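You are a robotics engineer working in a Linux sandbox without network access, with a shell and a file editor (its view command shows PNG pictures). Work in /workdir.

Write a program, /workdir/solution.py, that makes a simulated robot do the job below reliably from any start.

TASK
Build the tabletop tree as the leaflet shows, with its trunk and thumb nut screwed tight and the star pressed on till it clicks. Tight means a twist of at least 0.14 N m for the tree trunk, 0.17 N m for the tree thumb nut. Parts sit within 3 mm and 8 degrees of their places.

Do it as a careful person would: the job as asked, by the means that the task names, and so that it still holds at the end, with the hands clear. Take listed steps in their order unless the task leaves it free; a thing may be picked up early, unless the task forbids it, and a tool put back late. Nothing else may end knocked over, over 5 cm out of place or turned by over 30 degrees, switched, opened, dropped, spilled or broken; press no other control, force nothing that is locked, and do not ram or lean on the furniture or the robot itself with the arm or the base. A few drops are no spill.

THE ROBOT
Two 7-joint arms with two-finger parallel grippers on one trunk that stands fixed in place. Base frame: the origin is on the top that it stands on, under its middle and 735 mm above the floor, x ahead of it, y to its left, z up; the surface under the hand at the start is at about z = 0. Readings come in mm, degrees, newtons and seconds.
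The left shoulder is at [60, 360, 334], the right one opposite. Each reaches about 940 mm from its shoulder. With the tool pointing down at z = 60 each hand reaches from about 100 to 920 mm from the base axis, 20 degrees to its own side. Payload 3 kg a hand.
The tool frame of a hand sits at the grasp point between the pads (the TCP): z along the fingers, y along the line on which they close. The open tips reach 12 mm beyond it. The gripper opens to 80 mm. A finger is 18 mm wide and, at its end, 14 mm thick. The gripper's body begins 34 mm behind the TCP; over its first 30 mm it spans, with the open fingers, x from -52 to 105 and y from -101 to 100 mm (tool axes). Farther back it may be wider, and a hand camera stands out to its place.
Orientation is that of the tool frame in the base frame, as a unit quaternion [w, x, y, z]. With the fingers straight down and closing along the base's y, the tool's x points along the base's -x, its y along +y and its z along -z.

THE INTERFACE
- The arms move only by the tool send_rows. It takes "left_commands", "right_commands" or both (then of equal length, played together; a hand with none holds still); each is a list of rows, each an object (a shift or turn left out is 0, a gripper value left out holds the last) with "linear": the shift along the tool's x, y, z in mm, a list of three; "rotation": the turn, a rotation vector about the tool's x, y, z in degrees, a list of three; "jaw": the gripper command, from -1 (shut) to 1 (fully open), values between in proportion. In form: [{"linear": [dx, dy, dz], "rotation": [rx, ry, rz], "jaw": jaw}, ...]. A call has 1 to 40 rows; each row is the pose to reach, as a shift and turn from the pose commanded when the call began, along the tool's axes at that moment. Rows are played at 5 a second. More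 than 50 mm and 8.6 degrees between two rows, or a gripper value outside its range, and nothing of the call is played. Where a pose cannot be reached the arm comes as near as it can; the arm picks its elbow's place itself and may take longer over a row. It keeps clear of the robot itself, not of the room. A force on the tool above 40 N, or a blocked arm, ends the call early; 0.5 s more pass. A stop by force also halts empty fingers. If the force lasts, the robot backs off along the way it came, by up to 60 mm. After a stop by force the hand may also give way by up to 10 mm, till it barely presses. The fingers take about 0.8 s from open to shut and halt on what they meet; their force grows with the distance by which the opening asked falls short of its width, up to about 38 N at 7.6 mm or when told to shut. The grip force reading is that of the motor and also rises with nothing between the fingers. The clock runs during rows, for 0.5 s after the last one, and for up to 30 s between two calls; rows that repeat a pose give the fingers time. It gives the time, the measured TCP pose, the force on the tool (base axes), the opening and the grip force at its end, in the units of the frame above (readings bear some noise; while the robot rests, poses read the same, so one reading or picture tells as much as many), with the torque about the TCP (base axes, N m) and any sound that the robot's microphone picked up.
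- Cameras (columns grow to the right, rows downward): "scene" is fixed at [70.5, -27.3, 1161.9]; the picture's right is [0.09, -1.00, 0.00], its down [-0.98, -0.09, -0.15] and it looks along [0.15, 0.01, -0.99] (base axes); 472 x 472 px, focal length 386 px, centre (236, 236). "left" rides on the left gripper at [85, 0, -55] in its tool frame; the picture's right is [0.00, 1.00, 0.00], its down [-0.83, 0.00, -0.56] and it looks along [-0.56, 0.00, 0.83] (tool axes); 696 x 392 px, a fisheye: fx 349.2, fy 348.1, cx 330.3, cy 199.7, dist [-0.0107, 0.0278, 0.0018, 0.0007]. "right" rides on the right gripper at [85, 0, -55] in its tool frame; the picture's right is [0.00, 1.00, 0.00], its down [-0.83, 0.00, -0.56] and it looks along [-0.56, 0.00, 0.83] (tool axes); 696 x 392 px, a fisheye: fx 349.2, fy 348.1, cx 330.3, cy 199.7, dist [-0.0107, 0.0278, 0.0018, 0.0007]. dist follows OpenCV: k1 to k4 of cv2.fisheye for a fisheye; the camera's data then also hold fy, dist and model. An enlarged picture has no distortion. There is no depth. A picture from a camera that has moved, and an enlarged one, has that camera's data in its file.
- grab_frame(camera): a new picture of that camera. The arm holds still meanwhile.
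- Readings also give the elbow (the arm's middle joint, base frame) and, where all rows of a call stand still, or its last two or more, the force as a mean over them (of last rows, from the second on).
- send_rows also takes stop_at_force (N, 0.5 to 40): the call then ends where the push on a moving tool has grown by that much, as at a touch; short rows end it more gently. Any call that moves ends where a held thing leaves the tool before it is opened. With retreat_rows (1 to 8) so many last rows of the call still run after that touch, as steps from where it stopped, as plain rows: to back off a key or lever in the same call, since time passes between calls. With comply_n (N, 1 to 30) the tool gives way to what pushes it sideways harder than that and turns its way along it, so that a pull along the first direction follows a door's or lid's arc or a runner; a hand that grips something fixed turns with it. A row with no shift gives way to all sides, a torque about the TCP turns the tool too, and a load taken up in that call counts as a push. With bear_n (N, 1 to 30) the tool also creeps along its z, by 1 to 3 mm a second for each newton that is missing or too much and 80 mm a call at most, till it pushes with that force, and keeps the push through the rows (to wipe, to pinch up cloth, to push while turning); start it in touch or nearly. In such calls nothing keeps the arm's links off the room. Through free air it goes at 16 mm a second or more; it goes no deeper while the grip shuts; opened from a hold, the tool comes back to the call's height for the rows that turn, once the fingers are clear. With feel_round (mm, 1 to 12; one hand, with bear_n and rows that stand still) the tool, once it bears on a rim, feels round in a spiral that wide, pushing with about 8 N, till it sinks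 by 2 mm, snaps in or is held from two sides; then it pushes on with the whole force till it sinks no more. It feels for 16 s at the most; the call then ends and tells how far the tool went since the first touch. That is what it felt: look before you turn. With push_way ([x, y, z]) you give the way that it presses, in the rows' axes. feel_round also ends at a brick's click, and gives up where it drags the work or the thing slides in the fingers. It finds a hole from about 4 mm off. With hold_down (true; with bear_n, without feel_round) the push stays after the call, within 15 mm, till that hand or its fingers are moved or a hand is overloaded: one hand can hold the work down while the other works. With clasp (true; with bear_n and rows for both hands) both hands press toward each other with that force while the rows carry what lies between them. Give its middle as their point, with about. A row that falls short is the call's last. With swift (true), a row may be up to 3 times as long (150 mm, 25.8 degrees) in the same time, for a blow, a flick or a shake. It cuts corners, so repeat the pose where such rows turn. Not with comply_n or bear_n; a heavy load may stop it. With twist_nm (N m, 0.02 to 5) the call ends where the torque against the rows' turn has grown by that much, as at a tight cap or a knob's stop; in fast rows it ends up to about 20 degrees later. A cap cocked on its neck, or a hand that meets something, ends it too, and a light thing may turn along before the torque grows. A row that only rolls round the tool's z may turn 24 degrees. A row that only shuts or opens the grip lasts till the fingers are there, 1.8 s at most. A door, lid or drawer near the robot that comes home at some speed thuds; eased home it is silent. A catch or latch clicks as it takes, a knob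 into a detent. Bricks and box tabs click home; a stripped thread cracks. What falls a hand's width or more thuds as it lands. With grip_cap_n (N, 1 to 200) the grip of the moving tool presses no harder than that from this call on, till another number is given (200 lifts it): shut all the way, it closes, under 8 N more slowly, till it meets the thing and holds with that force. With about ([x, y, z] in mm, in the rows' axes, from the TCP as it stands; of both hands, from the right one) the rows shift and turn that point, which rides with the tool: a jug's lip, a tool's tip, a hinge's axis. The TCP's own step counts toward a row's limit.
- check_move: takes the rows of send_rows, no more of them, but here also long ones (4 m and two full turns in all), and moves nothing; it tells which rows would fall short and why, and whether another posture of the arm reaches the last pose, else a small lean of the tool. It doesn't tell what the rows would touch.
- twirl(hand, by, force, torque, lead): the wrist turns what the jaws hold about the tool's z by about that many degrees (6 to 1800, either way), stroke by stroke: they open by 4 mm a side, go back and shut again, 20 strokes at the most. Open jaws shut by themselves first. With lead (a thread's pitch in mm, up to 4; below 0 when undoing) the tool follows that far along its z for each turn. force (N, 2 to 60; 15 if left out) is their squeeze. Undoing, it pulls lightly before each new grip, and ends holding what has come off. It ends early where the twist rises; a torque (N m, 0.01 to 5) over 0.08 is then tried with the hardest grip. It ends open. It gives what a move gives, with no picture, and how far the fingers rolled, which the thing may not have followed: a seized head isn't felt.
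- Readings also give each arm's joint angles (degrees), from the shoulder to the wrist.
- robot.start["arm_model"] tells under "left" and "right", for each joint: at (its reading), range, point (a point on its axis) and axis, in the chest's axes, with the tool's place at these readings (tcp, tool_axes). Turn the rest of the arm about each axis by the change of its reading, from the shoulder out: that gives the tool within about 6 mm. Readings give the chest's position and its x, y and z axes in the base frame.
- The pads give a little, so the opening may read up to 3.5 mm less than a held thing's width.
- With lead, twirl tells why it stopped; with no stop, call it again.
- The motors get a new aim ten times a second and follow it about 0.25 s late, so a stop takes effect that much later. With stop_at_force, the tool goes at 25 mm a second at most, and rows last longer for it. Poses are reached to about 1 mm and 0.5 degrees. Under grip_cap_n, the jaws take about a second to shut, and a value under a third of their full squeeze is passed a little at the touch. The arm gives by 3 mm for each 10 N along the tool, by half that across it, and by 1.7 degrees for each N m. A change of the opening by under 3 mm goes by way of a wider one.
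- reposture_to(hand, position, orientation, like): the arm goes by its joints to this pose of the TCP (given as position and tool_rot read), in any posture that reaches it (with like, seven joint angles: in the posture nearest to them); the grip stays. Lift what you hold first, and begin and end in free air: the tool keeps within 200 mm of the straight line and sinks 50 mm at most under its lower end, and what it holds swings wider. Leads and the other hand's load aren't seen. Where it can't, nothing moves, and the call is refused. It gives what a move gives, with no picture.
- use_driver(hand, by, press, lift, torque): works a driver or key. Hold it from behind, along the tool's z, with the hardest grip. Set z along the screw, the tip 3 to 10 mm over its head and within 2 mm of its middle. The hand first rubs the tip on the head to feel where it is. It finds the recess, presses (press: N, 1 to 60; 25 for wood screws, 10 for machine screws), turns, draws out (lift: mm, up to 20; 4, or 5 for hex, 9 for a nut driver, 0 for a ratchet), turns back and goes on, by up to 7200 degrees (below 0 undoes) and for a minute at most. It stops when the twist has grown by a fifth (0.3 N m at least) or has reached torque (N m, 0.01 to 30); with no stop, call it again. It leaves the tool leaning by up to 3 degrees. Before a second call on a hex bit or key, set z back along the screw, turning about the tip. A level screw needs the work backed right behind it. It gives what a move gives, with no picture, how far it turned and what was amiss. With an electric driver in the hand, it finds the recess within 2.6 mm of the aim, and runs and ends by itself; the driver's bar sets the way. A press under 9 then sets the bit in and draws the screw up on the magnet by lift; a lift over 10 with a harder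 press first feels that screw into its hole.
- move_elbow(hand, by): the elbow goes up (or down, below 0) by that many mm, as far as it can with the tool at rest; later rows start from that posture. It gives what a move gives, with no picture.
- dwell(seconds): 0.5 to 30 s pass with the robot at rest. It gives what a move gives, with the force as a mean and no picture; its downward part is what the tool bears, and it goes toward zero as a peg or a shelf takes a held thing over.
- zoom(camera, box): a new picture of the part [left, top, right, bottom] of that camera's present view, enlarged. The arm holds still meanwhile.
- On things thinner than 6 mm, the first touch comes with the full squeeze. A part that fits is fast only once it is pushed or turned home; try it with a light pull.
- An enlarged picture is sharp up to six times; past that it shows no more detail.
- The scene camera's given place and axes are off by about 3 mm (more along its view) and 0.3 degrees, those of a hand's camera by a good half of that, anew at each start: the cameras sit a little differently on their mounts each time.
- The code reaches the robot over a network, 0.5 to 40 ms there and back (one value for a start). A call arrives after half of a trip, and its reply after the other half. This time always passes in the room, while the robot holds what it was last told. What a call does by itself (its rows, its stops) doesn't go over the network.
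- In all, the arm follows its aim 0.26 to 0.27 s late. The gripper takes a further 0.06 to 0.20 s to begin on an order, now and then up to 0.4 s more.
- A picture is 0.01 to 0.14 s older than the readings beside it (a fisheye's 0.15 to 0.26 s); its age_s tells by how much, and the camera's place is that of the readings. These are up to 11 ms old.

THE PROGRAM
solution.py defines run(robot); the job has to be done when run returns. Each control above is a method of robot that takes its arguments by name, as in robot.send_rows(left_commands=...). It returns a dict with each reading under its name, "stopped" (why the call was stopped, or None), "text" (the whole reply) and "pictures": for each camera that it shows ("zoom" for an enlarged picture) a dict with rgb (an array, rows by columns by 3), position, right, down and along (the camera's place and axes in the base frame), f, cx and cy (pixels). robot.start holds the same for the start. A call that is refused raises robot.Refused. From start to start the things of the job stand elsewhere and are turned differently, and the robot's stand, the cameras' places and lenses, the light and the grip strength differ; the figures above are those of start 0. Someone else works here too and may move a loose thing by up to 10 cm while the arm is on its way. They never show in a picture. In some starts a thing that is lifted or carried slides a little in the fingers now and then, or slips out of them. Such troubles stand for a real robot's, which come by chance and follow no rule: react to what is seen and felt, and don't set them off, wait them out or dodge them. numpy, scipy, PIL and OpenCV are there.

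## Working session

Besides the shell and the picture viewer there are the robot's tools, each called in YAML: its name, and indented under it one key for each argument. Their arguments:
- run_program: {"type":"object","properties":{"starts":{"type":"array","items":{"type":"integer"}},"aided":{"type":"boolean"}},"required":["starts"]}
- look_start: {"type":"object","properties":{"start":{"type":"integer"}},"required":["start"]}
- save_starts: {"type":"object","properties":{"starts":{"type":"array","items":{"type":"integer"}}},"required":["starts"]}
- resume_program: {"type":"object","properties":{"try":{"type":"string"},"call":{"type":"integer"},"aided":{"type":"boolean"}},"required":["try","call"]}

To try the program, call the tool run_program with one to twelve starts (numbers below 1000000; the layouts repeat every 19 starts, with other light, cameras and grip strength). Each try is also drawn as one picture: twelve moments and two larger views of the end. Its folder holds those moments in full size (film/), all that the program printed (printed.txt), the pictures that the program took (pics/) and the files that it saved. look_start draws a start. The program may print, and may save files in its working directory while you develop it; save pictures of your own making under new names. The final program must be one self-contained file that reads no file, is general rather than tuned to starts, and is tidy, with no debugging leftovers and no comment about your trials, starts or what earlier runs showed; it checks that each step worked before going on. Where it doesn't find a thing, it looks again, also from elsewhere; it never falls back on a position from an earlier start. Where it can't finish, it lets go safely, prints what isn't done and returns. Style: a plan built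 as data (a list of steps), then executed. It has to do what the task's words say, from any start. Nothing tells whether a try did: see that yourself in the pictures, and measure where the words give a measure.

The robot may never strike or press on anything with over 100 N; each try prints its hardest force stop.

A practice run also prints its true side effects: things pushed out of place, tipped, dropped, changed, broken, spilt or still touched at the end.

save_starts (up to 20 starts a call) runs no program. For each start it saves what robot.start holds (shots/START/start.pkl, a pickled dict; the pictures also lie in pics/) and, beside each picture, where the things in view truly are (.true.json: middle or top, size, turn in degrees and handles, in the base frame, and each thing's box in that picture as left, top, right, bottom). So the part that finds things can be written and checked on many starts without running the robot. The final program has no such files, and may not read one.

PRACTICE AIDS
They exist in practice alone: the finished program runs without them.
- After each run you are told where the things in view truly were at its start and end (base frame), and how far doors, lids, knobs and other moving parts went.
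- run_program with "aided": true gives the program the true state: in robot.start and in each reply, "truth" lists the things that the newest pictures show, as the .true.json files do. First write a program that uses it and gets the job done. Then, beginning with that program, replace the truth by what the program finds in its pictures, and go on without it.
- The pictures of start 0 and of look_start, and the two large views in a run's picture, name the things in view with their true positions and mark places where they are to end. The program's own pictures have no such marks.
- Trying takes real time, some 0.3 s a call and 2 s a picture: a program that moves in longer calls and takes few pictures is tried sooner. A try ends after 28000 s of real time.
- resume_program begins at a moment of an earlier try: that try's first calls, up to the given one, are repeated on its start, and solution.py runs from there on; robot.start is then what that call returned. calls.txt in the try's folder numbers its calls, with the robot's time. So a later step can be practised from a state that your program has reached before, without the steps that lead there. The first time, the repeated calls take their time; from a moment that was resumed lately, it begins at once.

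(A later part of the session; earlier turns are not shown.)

```bash
cd /workdir; cat src/f_*.py src/g_*.py
```

```text
# ---------------------------------------------------------------- an arm


class Trouble(Exception):
    """Something went wrong that another attempt may mend."""


def up(height, pose):
    return shift(z=height) @ pose


def straight(start, goal, step=ROW_SHIFT):
    """Poses a row apart on the straight way to the goal."""
    change, count = untwist(inv(start) @ goal), max(1, int(np.ceil(rows_between(start, goal, step) - 0.01)))
    return [start @ twist(change * (i + 1) / count) for i in range(count)]


class Arm:
    """One arm with its hand, its camera, and the part that it holds."""

    def __init__(self, robot, side):
        self.robot, self.side, self.reading = robot, side, robot.start
        self.reach = Reach(robot.start["arm_model"][side], robot.start["chest position"])
        self.camera = Camera(robot.start["pictures"][side], self.pose)
        self.aim, self.doubt = self.pose, 1.0  # the commanded pose, as far as it is known
        self.part = self.hold = None
        self.still = False

    def read(self, name):
        return np.array(self.reading[f"{self.side}_{name}"], float)

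    @property
    def pose(self):
        return make_pose(Rotation.from_quat(np.roll(self.read("tool_rot"), -1)).as_matrix(), self.read("position"))

    def riders(self, tool):
        """The fingers, and the part in them if there is one, at a pose of the tool."""
        riders = [Thing(fingers(round(float(self.read("finger_gap")))), tool)]
        return riders + [Thing(self.part.shape, tool @ inv(self.hold.tool))] if self.part else riders

    def call(self, control, goal=None, **options):
        """Uses a control of the robot and tells why it was stopped, if it was."""
        try:
            self.reading = getattr(self.robot, control)(**options)
        except self.robot.Refused as refusal:
            raise Trouble(f"{control} was refused: {refusal}")
        self.still = control == "dwell"
        if goal is not None and not self.reading["stopped"]:
            self.aim, self.doubt = goal, self.doubt + 0.02 + rows_between(self.aim, goal, 150) ** 2 / 4
        elif not self.still:
            self.aim, self.doubt = self.pose, 0.25
        if self.part and self.read("finger_gap") < max(self.hold.width - 6, self.hold.width / 3):
            name, self.part = self.part.name, None
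            raise Trouble(f"the {name} has left the fingers")
        return self.reading["stopped"]

    def rows(self, poses, opening=None):
        jaw = {} if opening is None else {"jaw": float(np.clip(opening / 40 - 1, -1, 1))}
        steps = (untwist(inv(self.aim) @ pose).tolist() for pose in poses)
        return {f"{self.side}_commands": [{"linear": step[:3], "rotation": step[3:], **jaw} for step in steps]}

    def play(self, poses, opening=None, step=ROW_SHIFT, **options):
        """Moves through poses on straight lines, and tells whether something stopped it."""
        poses = [pose for ends in zip([self.aim, *poses], poses) for pose in straight(*ends, step)]
        while True:
            far = [i for i, pose in enumerate(poses) if norm(untwist(inv(self.aim) @ pose)[3:]) > 150]
            count = min(40, len(poses), *far)
            if self.call("send_rows", poses[count - 1], **self.rows(poses[:count], opening), **options):
                return True
            if rows_between(self.pose, poses[count - 1], 12) > 1:
                raise Trouble(f"the {self.side} hand fell short")
            if count == len(poses):
                return False
            poses = straight(self.aim, poses[count], step) + poses[count + 1:]

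    def move(self, *poses, opening=None):
        """Moves through free air and comes to rest, where the measured pose corrects the commanded one."""
        if self.play([*poses, poses[-1]], opening):
            raise Trouble(f"the {self.side} arm was stopped: {self.reading['stopped']}")
        if norm(self.read("wrist_force")) < 2.5:
            miss = untwist(inv(self.aim) @ self.pose)
            gain = 1 if norm(miss[:3]) > 2.5 else self.doubt / (self.doubt + 0.25)
            self.aim, self.doubt = self.aim @ twist(gain * miss), 0.25 * gain

    def feel(self, goal, force, step):
        """Moves in short rows till the goal or a touch, and tells whether there was one."""
        way = unit(origin(goal) - origin(self.aim))
        touched = self.play([goal], step=step, stop_at_force=force)
        if touched and "row's line" in self.reading["text"]:
            self.aim = shift(*way * (way @ (origin(self.pose) - origin(goal)))) @ goal
        return touched

    def bear(self, poses, force, **options):
        """Moves through poses while pressing down, and keeps pressing. Tells whether something stopped it."""
        stopped = self.play(poses, bear_n=force, hold_down=True, push_way=(-self.aim[2, :3]).tolist(), **options)
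        self.doubt = 9
        return stopped

    def unwind(self, pose):
        """Goes by the joints to a high pose, with the elbow straight up."""
        self.call("reposture_to", hand=self.side, position=origin(pose).tolist(), like=[0, -35, 0, 95, 0, 120, 0],
                  orientation=np.roll(Rotation.from_matrix(pose[:3, :3]).as_quat(), 1).tolist())

    def travel(self, goal, space=None, opening=None):
        """Goes up, round the shoulders and over what stands in the way, and down to the goal."""
        roll = self.read("joint angles")[6] * self.reach.side
        legs, path = [self.reach.route(self.aim, roll, goal)], [self.aim]
        if rows_between(self.aim, goal) > 3:
            start, end = self.reach.wide([self.aim, goal])
            legs = [np.array([self.aim, *straight(self.aim, start)]), self.reach.wide(self.reach.route(start, roll, end)),
                    np.array([end, *straight(end, goal)])]
        for leg in legs:
            if rows_between(leg[0], leg[-1]) > 0.01:
                lifts = space.headroom(self, leg) if space else np.zeros(len(leg))
                leg[:, 2, 3] = np.maximum(leg[:, 2, 3], (leg[:, 2, 3] + lifts)[lifts > 1].max(initial=0))
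                path += [leg[0]] * 2 * bool(abs(leg[0, 2, 3] - path[-1][2, 3]) > 1) + list(leg[1:])
        self.move(*path[1:], *[path[-1], goal] * bool(rows_between(path[-1], goal) > 0.02 or len(path) < 2), opening=opening)
        sag = self.reach.solve(goal[None])[2][0, -1, 2] - self.read("elbow")[2]
        if sag > 50:
            self.call("move_elbow", hand=self.side, by=float(sag))

    def jaws(self, opening):
        self.call("send_rows", self.aim, **self.rows([self.aim], opening))

    def grip(self, width):
        """Shuts the fingers on something that is expected to be so wide."""
        self.jaws(0)
        if not max(width - 4.5, width / 2) < self.read("finger_gap") < width + 2:
            raise Trouble(f"the fingers shut to {self.read('finger_gap')} mm, not on {width:.0f} mm")

    def let_go(self, margin=10):
        self.part = None
        self.jaws(self.read("finger_gap") + margin)

    def zoom(self, box):
        if not self.still:
            self.call("dwell", seconds=0.5)
        picture = self.robot.zoom(camera=self.side, box=[int(v) for v in box])["pictures"]["zoom"]
        return View(picture, self.camera, self.pose, self.riders(self.pose))

    def look(self, thing, margin):
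        """An enlarged picture of a thing and the margin around it."""
        points = apply(thing.pose, thing.shape.corners)[:, None] + grid(1, 1, 0, step=1) * margin
        pixels = self.camera.pixels(apply(inv(Eye(self.camera, self.pose, ()).pose), points.reshape(-1, 3)))
        low, high = pixels.min(0).clip(0, self.camera.size), pixels.max(0).clip(0, self.camera.size)
        half = np.clip((high - low).max() / 2, 50, self.camera.size.min() / 2)
        middle = ((low + high) / 2).clip(half, self.camera.size - half)
        return self.zoom([*(middle - half), *(middle + half)])

    def calibrate(self):
        """Finds how the camera really sits on the hand, from the open fingers. Tells whether it could."""
        self.camera.fix = np.eye(4)
        views = [self.zoom(box) for box in ((110, 262, 240, 392), (430, 262, 560, 392))]
        for view in views:
            view.screens = []
        eye, tool = views[0].pose, views[0].tool
        rough = search(OPEN_PADS, [tool], views, grid(8, 8, 6, step=0.8) @ eye[:3, :3].T)[0][1]
        start = inv(eye) @ tool @ inv(rough) @ eye
        step = adjust(OPEN_PADS, views, lambda x, view: eye @ inv(start @ twist(x)) @ inv(eye) @ tool,
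                      (2, 2, 2, 0.1, 0.1, 0.3), (2, 1.5, 1, 0.6, 0.4, 0.3))
        self.camera.fix = start @ twist(step)
        return agreement(OPEN_PADS, tool, views) > 0.65


# ---------------------------------------------------------------- what is known of the table

# Where the left camera is, and its heading, in each survey. The right one mirrors it.
SURVEYS = [[(490, 230, 0), (250, 230, 0)], [(430, 40, -25), (330, 330, -60), (560, 200, -100)],
           [(380, 120, 70), (420, -60, -110), (300, 200, 40)]]
HALVES = [(70, 0, 335, 280), (325, 0, 590, 280)]


class World:
    """The arms, and the poses of all things as last seen. A pose that is not known is None."""

    def __init__(self, robot, parts):
        self.arms, self.parts = [Arm(robot, "left"), Arm(robot, "right")], parts
        self.base = Thing(BASE, None, "base", "wood", resting(BASE, UPRIGHT))
        self.fixtures = [Thing(COLUMN, shift(*arm.reach.shoulder[:2])) for arm in self.arms]
        self.floor = None

    def things(self, without=None):
        return [thing for thing in [*self.fixtures, self.base, *self.parts] if thing.pose is not None and thing is not without]

    def space(self, without=None):
        return self.floor and Space(self.things(without), self.floor)

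    def park(self, arm):
        rest = shift(330, 400 * arm.reach.side, 700) @ pointing(0, 0)
        if rows_between(arm.pose, rest) > 1:
            if arm.pose[2, 3] < 400:
                arm.move(up(40, arm.aim))
                arm.travel(arm.reach.wide([up(max(0, 400 - arm.aim[2, 3]), arm.aim)])[0], self.space())
            arm.unwind(rest)

    def clear_for(self, arm):
        """Parks the other arm, and this one too if its elbow has wandered to a side."""
        for other in sorted(self.arms, key=lambda other: other is arm):
            if other is not arm or abs(arm.read("joint angles")[2]) > 40:
                self.park(other)

    def survey(self, spots):
        """Pictures of the whole table. The first ones also serve to calibrate the cameras."""
        views = []
        for arm in self.arms:
            self.clear_for(arm)
            own, ready = [], self.floor is not None
            for x, y, yaw in spots:
                tool = pointing(yaw * arm.reach.side, 24)
                arm.travel(shift(x, y * arm.reach.side, 520) @ shift(*-apply(tool, origin(arm.camera.mount))) @ tool,
                           self.space(), None if arm.part else 80)
                ready = ready or arm.calibrate()
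                own += [arm.zoom(box) for box in HALVES]
            if self.floor is None:
                arm.camera.wood = wood_tint(own[arm.side == "right"::2])
            views += own
        return views

    def look_for(self, *wanted):
        """Surveys the table, from further places if need be, till the wanted things are found."""
        held = [arm.part for arm in self.arms]
        due = next(part for part in self.parts if not part.placed)
        for spots in SURVEYS:
            views = self.survey(spots)
            if self.floor is None:
                self.floor = Floor(views)
                self.fixtures.append(Thing(LEAFLET, find_leaflet(views, self.floor)))
            loose = [part for part in self.parts if not part.placed and part not in held]
            if self.on_rod(self.parts[0]):
                self.find_tree(views)
            else:
                loose.append(self.base)
            for thing in loose:
                self.confirm(thing, views)
            if due in loose and due.pose is None and self.base.pose is not None:
                self.find_on_rod(due, views)
            for usual in (True, False):
                find([thing for thing in loose if thing.pose is None], views, self.floor, self.things(), usual)
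            missing = [thing for thing in wanted if thing.pose is None and thing not in held]
            if not missing:
                return
        if self.base in missing or due in missing:
            raise Trouble(f"the {missing[0].name} is not to be seen")

    def confirm(self, thing, views):
        """Finds a thing's pose anew where it was, and forgets it if the views show that it is not there."""
        if thing is not self.base and self.on_rod(thing):
            thing.pose = None
        if thing.pose is not None:
            others = self.things(thing)
            plain = [view for view in views if view.share(thing.shape, thing.pose, others) > 0.75]
            plain = sorted(plain, key=lambda view: -view.scale(thing.middle))[:2]
            if plain:
                score, pose = max((settle(thing, thing.pose, [view], self.floor, others) for view in plain), key=first)
                thing.pose = pose if score > FOUND else None

    def on_rod(self, thing):
        known = thing.pose is not None and self.base.pose is not None
        return known and norm((thing.middle - self.base.middle)[:2]) < 14

    def move_tree(self, change):
        for thing in [thing for thing in self.parts if self.on_rod(thing)] + [self.base]:
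            thing.pose = change @ thing.pose

    def find_tree(self, views):
        """Follows the tree if it has been moved."""
        shifts, trunk = grid(120, 120, 0), self.parts[0]
        near = sorted(views, key=lambda view: -view.share(TRUNK, trunk.pose) * view.scale(trunk.middle))[:3]
        scores = sum(sweep(thing.shape, thing.pose, view, shifts) for thing in (trunk, self.base) for view in near)
        self.move_tree(shift(*shifts[scores.argmax()]))
        boughs = [part for part in self.parts if part.placed and part.colour == "dark"]
        if boughs:
            turns = [self.about_rod(yaw) for yaw in range(-90, 90, 2)]
            best = search(boughs[0].shape, turns @ boughs[0].pose, near, grid(1.5, 1.5, 0))[0][1]
            yaw = heading(best @ inv(boughs[0].pose))
            self.move_tree(self.about_rod(yaw * (abs(yaw) > 7)))

    def about_rod(self, yaw):
        return self.base.pose @ turn(z=yaw) @ inv(self.base.pose)

    def seat(self, part):
        return self.base.pose @ part.seat

    def find_on_rod(self, part, views, span=200):
        """Looks for a part on the rod, at its seat or up to span above it, and tells whether it is there."""
        seat, others = self.seat(part), self.things(part)
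        views = sorted(views, key=lambda view: -view.share(part.shape, seat, others))[:2]
        yaws = range(-90, 90, 3) if len(part.twins) == 2 else [0]
        play = 12 if part.shape is COLLAR else 1.5
        shifts = grid(play, play, span / 2) + (0, 0, span / 2 - 2)
        shifts = shifts[shifts[:, 2] < BASE_TOP + TRUNK_TOP - part.seat[2, 3]]
        rough = search(part.shape, [seat @ turn(z=yaw) for yaw in yaws], views, shifts, others)[0][1]
        fits = [fit(part.shape, start, views, (2, 2, 3, 2, 2, 3), 2.5, others) for start in (seat, rough)]
        score, pose = max(((likeness(part, pose, views, others), pose) for pose in fits), key=lambda item: item[0])
        if score > FOUND:
            part.pose = pose
        return score > FOUND

    def stereo(self, arm, thing, tool, margin, without=None):
        """Two pictures of a thing, from places to either side of a pose of the tool."""
        space, others = self.space(), self.things(without or thing)
        across = unit(tool[:3, 1] * (1, 1, 0))
        along, views = np.cross(across, (0, 0, 1)), []
        for side in sorted((-1, 1), key=lambda side: side * across @ (origin(tool) - origin(arm.pose))):
            offsets = [side * a * across + b * along for a in (20, 40, 60, 85) for b in (0, -35, 35, -70, 70)]
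            tools = np.array([shift(*offset) @ tool for offset in offsets])
            tools[:, 2, 3] += space.headroom(arm, tools)
            shares = [Eye(arm.camera, pose, arm.riders(pose)).share(thing.shape, thing.pose, others) for pose in tools]
            detours = norm(tools[:, :3, 3] - origin(tool) - side * 45 * across)
            costs = space.rate(arm.reach, tools, arm.read("finger_gap"), rises=[0])[0]
            best = np.argmax(np.array(shares) - detours / 500 - np.minimum(costs / 20, 5))
            arm.travel(tools[best], space)
            views.append(arm.look(thing, margin))
        return views

    def sight(self, arm, part, tool):
        """Finds a loose part anew from close by."""
        views, others = self.stereo(arm, part, tool, 12), self.things(part)
        centre = shift(*part.middle)
        turned = [centre @ turn(z=yaw) @ inv(centre) @ part.pose for yaw in (0, -3, 3, -6, 6)]
        rough = search(part.shape, turned, views, grid(10, 10, 6), others)[0][1]
        score, pose = settle(part, rough, views, self.floor, others)
        part.pose = pose if score > FOUND else None
        if part.pose is None:
            raise Trouble(f"the {part.name} is not where it was")

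    def sight_tip(self, arm, tool):
        """Finds the tip that the held part goes on, and with it the tree."""
        trunk = self.parts[0]
        self.move_tree(shift(z=self.floor.at(self.base.middle) % CLUTTER_TOP - self.base.pose[2, 3]))
        tip = Thing(ROD_TIP if self.on_rod(trunk) else STUD, self.seat(trunk))
        views = self.stereo(arm, tip, tool, 14, trunk)
        others = self.things(trunk)
        tiles = [shift(*tile) @ tip.pose for tile in grid(12, 12, 0, step=6)]
        starts = [tip.pose] + [pose for _, pose in search(tip.shape, tiles, views, grid(3, 3, 0, step=0.75), others)[:6]]
        fits = [fit(tip.shape, start, views, (2, 2, 1, 0.01, 0.01, 0.01), 1.5, others) for start in starts]
        scores = [agreement(tip.shape, pose, views, others) - 0.04 * (index > 0) for index, pose in enumerate(fits)]
        if max(scores) < 0.45:
            raise Trouble("the tree is not where it was")
        pose = fits[np.argmax(scores)]
        self.move_tree(shift(*origin(pose) - origin(tip.pose)))

    def sight_held(self, arm):
        """Finds how the part sits in the fingers now."""
        held = arm.riders(arm.pose)[1]
        view = arm.look(held, 8)
        view.screens = view.screens[:1]
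        pads, pose = view.tool @ shift(z=PAD), view.tool @ inv(arm.hold.tool)
        spread = (2, 0.3, 1, 0.3, 1.5, 0.3)
        tipped = [pads @ turn(y=pitch) @ inv(pads) @ pose for pitch in range(-20, 21, 2)]
        slid = search(held.shape, tipped, [view], grid(9, 0, 9, step=1) @ pads[:3, :3].T)[0][1]
        fits = [fit(held.shape, start, [view], spread, 2, frame=pads) for start in (pose, slid)]
        scores = [agreement(held.shape, pose, [view]) - doubt for pose, doubt in zip(fits, (0, 0.05))]
        if max(scores) > 0.4:
            arm.hold = Hold(inv(fits[np.argmax(scores)]) @ view.tool, arm.hold.width)
```

```bash
cd /workdir; cat src/h_*.py
```

```text
# ---------------------------------------------------------------- the job

ATTEMPTS = 2
# Where a hole is tried for, after the first and after further looks.
PECKS = [[(0, 0), (0, 0), *ring(1.5, 0, 5)[:, 0, :2]], [(0, 0), *ring(2, 0, 6)[:, 0, :2], *ring(3.6, 0, 10)[:, 0, :2]]]
# The tool at the trunk's foot, leaning so that the rod passes the hand: drawn back, gripping, and while it turns.
FOOT_WAY = [pose @ holds([(-5.5, 0, 21, 28, 0)], [-49])[0].tool for pose in (shift(-25), UPRIGHT, turn(z=-15), turn(z=-30))]
# The tool with its shut fingertips on the base, leaning away from the rod.
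STEADYING = [hold for r in (60, 68) for hold in holds([(r, 0, BASE_TOP + 13, 0, 0)], (52, 61), 55)]


class Job(World):
    """The steps of the work. Each raises Trouble if its check fails."""

    def __init__(self, robot, parts):
        super().__init__(robot, parts)
        self.grudges = collections.Counter()

    def all_holds(self, part):
        return [Way(hold.cost + self.grudges[arm, hold], arm, hold) for arm in self.arms for hold in part.holds]

    def seatings(self, part, space, before):
        """The ways to bring a part to its seat. What is screwed on is held straight from above."""
        before = [way for way in before if not part.screwed or lean(UPSIDE_DOWN @ way.hold.tool) < 7]
        return ways(before, space, self.seat(part), part.twins, max(part.fall, 1))

    def space_at(self, part):
        """The space as it will be when it is a part's turn."""
        earlier = [other for other in self.parts[:self.parts.index(part)] if not other.placed]
        things = [thing for thing in self.things(part) if thing not in earlier]
        return Space(things + [Thing(other.shape, self.seat(other)) for other in earlier], self.floor)

    def free_spots(self, part, space, rest):
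        """Poses in which a part would rest on the table well clear of all else, the handiest first."""
        places = grid(280, 520, 0, step=35) + (440, 0, 0)
        places[:, 2] = self.floor.at(places)
        places = places[(places[:, 2] < CLUTTER_TOP) & (norm((places - origin(self.base.pose))[:, :2]) > 190)]
        poses = np.array([shift(*place) @ turn(z=yaw) @ rest
                          for place in places for yaw in ((0, 45, 90, 135) if len(part.twins) == 2 else [0])])
        floors = self.floor.at(np.array([apply(pose, part.shape.corners * (1.15, 1.8, 1)) for pose in poses]))
        poses = poses[(np.ptp(floors, axis=1) == 0) & (space.lifts(space.hand[-1:], poses, part.shape)[0] < 5)]
        room = norm(poses[:, None, :3, 3] - [thing.middle for thing in self.things(part)]).min(1).clip(0, 140)
        return poses[np.argsort(norm(poses[:, :3, 3] - (400, 0, 0)) / 6 - room)]

    def detour(self, part, takes, space, then):
        """The best way to set a part down elsewhere, with what it costs in all. then gives the ways on from a spot."""
        best, tried = (np.inf, None), []
        for spot in self.free_spots(part, space, part.rests[0]):
            if all(rows_between(spot, other, 9) > 5 for other in tried) and len(tried) < (30 if best[1] is None else 12):
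                tried.append(spot)
                puts = ways(takes, space, spot, part.twins)
                if least(puts) < best[0]:
                    best = min(best, (least(puts) + then(spot), puts[0]), key=lambda item: item[0])
        return best

    def takings(self, part, space):
        """The ways to lift a part from where it is."""
        before = self.all_holds(part)
        takes = ways(before, space, part.pose, part.twins)
        if least(takes) > 5 and len(part.twins) == 2 and not self.on_rod(part):
            takes = cheapest_first(takes + swung_ways(before, space, part))
        return takes

    def improve(self, part):
        """Gives the best way to take a part to the tree in its turn, and a way to move it first if that is better."""
        later = self.space_at(part)
        seatings = self.seatings(part, later, self.all_holds(part))
        direct = ways(seatings, later, part.pose, part.twins)
        if least(direct) > least(seatings) + 4.5 and part.shape is not STAR:
            now = self.space(part)
            cost, put = self.detour(part, self.takings(part, now)[:12], now,
                                    lambda spot: least(ways(seatings, later, spot, part.twins)))
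            if cost + 1 < least(direct):
                return None, put
        return (direct or [None])[0], None

    def make_room(self, current):
        """Moves parts out of the way that the growing tree would make hard to take."""
        for part in self.parts[self.parts.index(current) + 1:]:
            if part.pose is not None and norm((part.middle - self.base.middle)[:2]) < 220:
                now, later = (least(self.takings(part, space)) for space in (self.space(part), self.space_at(part)))
                if later > now + 2:
                    self.relocate(part, self.improve(part)[1])

    def relocate(self, part, put):
        if put:
            self.take(part, put.before)
            self.set_down(put)

    def fetch(self, part):
        """Gets a part into a hold in which it can go on the tree, by way of another spot or hand if need be."""
        for arm in self.arms:
            if arm.part:
                self.clear_for(arm)
                return arm
        for _ in range(3):
            take, put = self.improve(part)
            if take:
                return self.take(part, take)
            if not put:
                break
            self.relocate(part, put)
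        return self.hand_over(part)

    def hand_over(self, part):
        space = self.space(part)
        way = meeting(self.takings(part, space)[:40], self.seatings(part, space, self.all_holds(part)))
        if not way:
            raise Trouble("no way to take it")
        giver, taker = self.take(part, way.before), way.arm
        self.grudges[taker, way.hold] += 1.5
        giver.travel(way.pose @ giver.hold.tool, self.space())
        self.sight_held(giver)
        tool = giver.pose @ inv(giver.hold.tool) @ way.hold.tool
        taker.travel(tool @ shift(z=-140), opening=way.hold.opening)
        taker.move(tool @ shift(z=-40))
        try:
            if taker.feel(tool, 4, 3):
                raise Trouble("the hand met something")
            taker.grip(way.hold.width)
            taker.part, taker.hold = part, way.hold
            giver.let_go(14)
        finally:
            free = taker if giver.part else giver
            free.move(free.aim @ shift(z=-140))
            self.park(free)
        return taker

    def take(self, part, way):
        arm, twin = way.arm, inv(part.pose) @ way.pose
        self.clear_for(arm)
        self.grudges[arm, way.hold] += 1.5
        if not self.on_rod(part):
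            arm.jaws(80)
            self.sight(arm, part, way.tool)
        again = ways([way], self.space(part), part.pose, [twin], way.short + 2.5)
        if not again:
            raise Trouble("no room for the hand")
        tool = again[0].tool
        arm.travel(up(45, tool), self.space(), way.hold.opening)
        if arm.feel(up(18, tool), 4, 4) or arm.feel(tool, 3, 2):
            if arm.pose[2, 3] > tool[2, 3] + 3:
                arm.move(up(45, arm.aim))
                part.pose = None
                raise Trouble("the hand met something")
            arm.move(up(1, arm.aim))
        pose, part.pose = again[0].pose, None
        arm.grip(way.hold.width)
        x, _, z = origin(inv(pose @ way.hold.tool) @ arm.pose)
        arm.part, arm.hold = part, Hold(way.hold.tool @ shift(x, 0, z), way.hold.width)
        arm.play([up(20, arm.aim)], step=8)
        self.grudges[arm, way.hold] -= 1.5
        return arm

    def set_down(self, way):
        arm, part = way.arm, way.arm.part
        tool = way.pose @ arm.hold.tool
        arm.travel(up(40, tool), self.space())
        arm.feel(up(6, tool), 4, 4) or arm.feel(up(-8, tool), 2.5, 1)
        arm.let_go(14)
        part.pose = way.pose
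        arm.move(up(45, arm.aim))

    def put_away(self, arm):
        """Sets down what a hand holds, at any free spot."""
        space = self.space()
        for rest in resting(arm.part.shape, UPRIGHT) + arm.part.rests[1:]:
            for spot in self.free_spots(arm.part, space, rest)[:60]:
                puts = ways([Way(0, arm, arm.hold)], space, spot, arm.part.twins, 6)
                if least(puts) < 6:
                    return self.set_down(puts[0])
        raise Trouble("no room to set it down")

    def seating(self, arm):
        """The best way to bring what a hand holds to its seat, if there is one."""
        return next(iter(self.seatings(arm.part, self.space(), [Way(0, arm, arm.hold)])), None)

    def enter(self, arm, part):
        """Sets the held part's hole over the tip. Gives the way on down to its seat."""
        def seating():
            way = self.seating(arm)
            if not way:
                raise Trouble("it sits badly in the fingers")
            return way

        rim = BASE_TOP + (STUD_TOP if part.shape is TRUNK else TRUNK_TOP) - part.seat[2, 3] - part.mouth
        for pecks in PECKS:
            self.sight_tip(arm, seating().tool)
            self.sight_held(arm)
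            way = seating()
            seat = way.pose
            arm.travel(up(rim + 9, seat @ way.hold.tool), self.space())
            for peck in pecks:
                way.pose = shift(*peck) @ seat
                level = up(rim, way.pose @ way.hold.tool)
                arm.move(up(2.5, level))
                arm.feel(up(-5, level), 3.5, 0.8)
                if arm.pose[2, 3] < level[2, 3] - 3.3:
                    return way
            arm.move(up(30, level))
        raise Trouble("the hole was not found")

    def lower(self, arm, tool, force, step):
        """Lowers a part along the rod, going on after it catches for a moment. Tells whether it got down."""
        for _ in range(6):
            if arm.aim[2, 3] < tool[2, 3] + 1.5 or not arm.feel(tool, force, step):
                return True
        return False

    def inspect(self, arm, part, tool, tolerance=5):
        """Checks, from near a pose of the tool, that a part that has been let go on the tree sits in its place."""
        part.pose = self.seat(part)
        views = self.stereo(arm, part, tool, 25)
        part.pose = None
        if not self.find_on_rod(part, views, 36):
            raise Trouble("it is not on the tree")
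        miss = inv(self.seat(part)) @ part.pose
        if norm(origin(miss)) > 2.6 or len(part.twins) == 2 and abs(wrap(heading(miss), 180)) > tolerance:
            raise Trouble("it does not sit in its place")
        part.pose, part.placed = self.seat(part), True

    def thread(self, part):
        """Slides a part down the rod."""
        arm = self.fetch(part)
        way = self.enter(arm, part)
        with contextlib.suppress(Trouble):
            if self.lower(arm, up(17 if part.mouth else 4, way.tool), 8, 5):
                self.lower(arm, up(-1 if way.short < 1 else 0, way.tool), 4, 1.2)
        arm.let_go()
        self.inspect(arm, part, arm.pose)

    def start_thread(self, part):
        """Sets a part on its thread and gives it a first turn."""
        arm = self.fetch(part)
        way = self.enter(arm, part)
        for _ in range(2):
            arm.feel(up(-3, way.tool), 4, 1)
        arm.part, part.pose = None, up(arm.pose[2, 3] - way.tool[2, 3], self.seat(part))
        arm.call("twirl", hand=arm.side, by=200, force=20, lead=1)
        self.park(arm)

    @contextlib.contextmanager
    def spun_down(self, part, torque):
        """One hand presses on the base while the other, which is given, spins a part down its thread."""
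        space, teams = self.space(part), []
        for arm, helper in (self.arms, self.arms[::-1]):
            sides = [turn(z=yaw * helper.reach.side) for yaw in range(45, 136, 5)]
            presses = ways([Way(hold.cost + self.grudges[helper, hold], helper, hold) for hold in STEADYING],
                           self.space(self.base), shift(*origin(self.base.pose)), sides, 1)
            teams += itertools.product(ways([Way(0, arm, part.holds[0])], space, part.pose, ALL_TURNS), presses[:1])
        if not teams:
            raise Trouble("no room for both hands")
        grip, press = min(teams, key=lambda team: team[0].cost + team[1].cost)
        arm, helper = grip.arm, press.arm
        self.grudges[helper, press.hold] += 1
        try:
            self.clear_for(helper)
            helper.travel(up(25, press.tool), self.space(), 0)
            if not helper.feel(up(-10, press.tool), 3, 2) or helper.pose[2, 3] > press.tool[2, 3] + 5:
                raise Trouble("the fingers did not find the base")
            helper.bear([helper.aim] * 8, 18)
            arm.travel(up(120, grip.tool), opening=grip.hold.opening)
            self.sight_tip(arm, up(65, grip.tool))
            tool = part.pose @ turn(z=heading(inv(part.pose) @ grip.pose)) @ grip.hold.tool
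            arm.move(up(35, tool))
            if arm.feel(tool, 3, 3):
                raise Trouble("the hand met something")
            if not any(arm.call("twirl", hand=arm.side, by=1800, force=20, torque=torque, lead=1) for _ in range(12)):
                raise Trouble("it turns without end")
            if arm.read("finger_gap") < grip.hold.width:
                raise Trouble("it has come off")
            part.pose = self.seat(part)
            arm.travel(up(arm.pose[2, 3] - tool[2, 3], tool))
            yield arm
        finally:
            self.park(arm)
            self.park(helper)

    def twist(self, arm):
        """The torque with which the hand tightens, about the rod."""
        torques = []
        for _ in range(4):
            arm.call("dwell", seconds=0.5)
            lever = (origin(arm.pose) - origin(self.base.pose)) / 1000
            torques.append(arm.read("ft_torque")[2] + np.cross(lever, arm.read("wrist_force"))[2])
        return np.mean(torques)

    def tighten(self, arm, width, torque, stroke, push):
        """Grips and turns slowly about the rod, pressing on the base. Tells whether the torque is reached."""
        def turn_on(angles, **options):
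            axis = shift(*apply(arm.aim, rod))
            return arm.bear([axis @ turn(z=-angle) @ inv(axis) @ arm.aim for angle in angles], push, **options)

        arm.grip(width)
        rod = apply(inv(arm.pose), (*origin(self.base.pose)[:2], arm.pose[2, 3])) * (1, 0, 1)
        tight = False
        if turn_on(np.arange(-6, stroke, 1.5).clip(0), twist_nm=torque + 0.04):
            for _ in range(5):
                turn_on([0, 0.5, 1, 1])
                tight = self.twist(arm) > torque
                if tight:
                    break
        arm.let_go(14)
        return tight

    def screw_trunk(self, part, torque):
        """Spins the trunk on by its rod, then tightens it by its foot, which gives the fingers more purchase."""
        if not self.on_rod(part):
            self.start_thread(part)
        with self.spun_down(part, torque):
            pass
        for _ in range(5):
            arm, frame = self.foot_grip(part)
            self.clear_for(arm)
            arm.travel(up(60, frame @ FOOT_WAY[0]), self.space(), 50)
            if arm.feel(frame @ FOOT_WAY[0], 4, 4) or arm.feel(frame @ FOOT_WAY[1], 3, 2):
                arm.move(up(10, frame @ FOOT_WAY[0]))
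                raise Trouble("the hand met something")
            arm.move(frame @ FOOT_WAY[1])
            tight = self.tighten(arm, 28, torque, 30, 8)
            arm.move(up(3, arm.pose @ inv(FOOT_WAY[1]) @ FOOT_WAY[0]))
            if tight:
                part.placed = True
                return
        raise Trouble("it does not get tight")

    def foot_grip(self, part):
        """The arm and the side from which the trunk's foot is best turned."""
        frames, space = part.pose @ np.array(ALL_TURNS), self.space(part)
        costs = {(arm, side): cost / len(FOOT_WAY) + self.grudges[arm, side] for arm in self.arms for side, cost in
                 enumerate(sum(space.rate(arm.reach, frames @ tool, 50, 0.5)[0] for tool in FOOT_WAY))}
        arm, side = min(costs, key=costs.get)
        if np.isinf(costs[arm, side]):
            raise Trouble("no room to grip the foot")
        self.grudges[arm, side] += 1
        return arm, frames[side]

    def screw_nut(self, part, torque):
        if not self.on_rod(part):
            self.start_thread(part)
        with self.spun_down(part, 0.15) as arm:
            if not self.tighten(arm, 24.4, torque, 45, 2):
                raise Trouble("it does not get tight")
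            tool = arm.pose
        self.inspect(arm, part, tool)

    def press_star(self, part):
        arm = self.fetch(part)
        self.enter(arm, part)
        for _ in range(16):
            arm.play([up(-1.5, arm.aim)], step=0.5)
            if "click" in arm.reading["text"] or arm.read("wrist_force")[2] > 30:
                break
        arm.let_go()
        self.inspect(arm, part, arm.pose)

    def carry_out(self, action, part, *details):
        """Tries a step till it is done, looking at the table anew after any trouble."""
        for attempt in range(ATTEMPTS):
            try:
                for arm in self.arms:
                    if arm.part and not (arm.part is part and self.seating(arm)):
                        self.put_away(arm)
                if self.floor is None:
                    self.look_for(self.base, *self.parts)
                elif attempt or part.pose is None:
                    self.look_for(self.base, part)
                if not any(arm.part for arm in self.arms):
                    self.make_room(part)
                action(self, part, *details)
                return True
            except Trouble as trouble:
                print(f"{part.name}: {trouble}")
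        return False

    def withdraw(self):
        for arm in self.arms:
            with contextlib.suppress(Trouble):
                if arm.part:
                    self.put_away(arm)
            with contextlib.suppress(Trouble):
                self.park(arm)


def make_plan():
    """The leaflet's steps, each an action, a part and the action's details."""
    plan = [(Job.screw_trunk, trunk(), 0.2), (Job.thread, round_part("collar", "red", COLLAR, BASE_TOP, fall=165))]
    for tier, (size, length) in enumerate([("longest", 190), ("long", 155), ("short", 120), ("shortest", 85)]):
        level = BASE_TOP + 28 + 40 * tier
        if tier:
            plan.append((Job.thread, round_part("bead", "wood", BEAD, level - 14, fall=110)))
        plan += [(Job.thread, bough(size, colour, length, level)) for colour in ("dark", "pale")]
    return plan + [(Job.screw_nut, round_part("thumb nut", "gold", NUT, level + 26), 0.23), (Job.press_star, star())]


def run(robot):
    plan = make_plan()
    job = Job(robot, [part for _, part, *_ in plan])
    for step in plan:
        if not job.carry_out(*step):
            break
    job.withdraw()
    undone = [part.name for part in job.parts if not part.placed]
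    print("Not done: " + ", ".join(undone) if undone else "The tree is built.")
```

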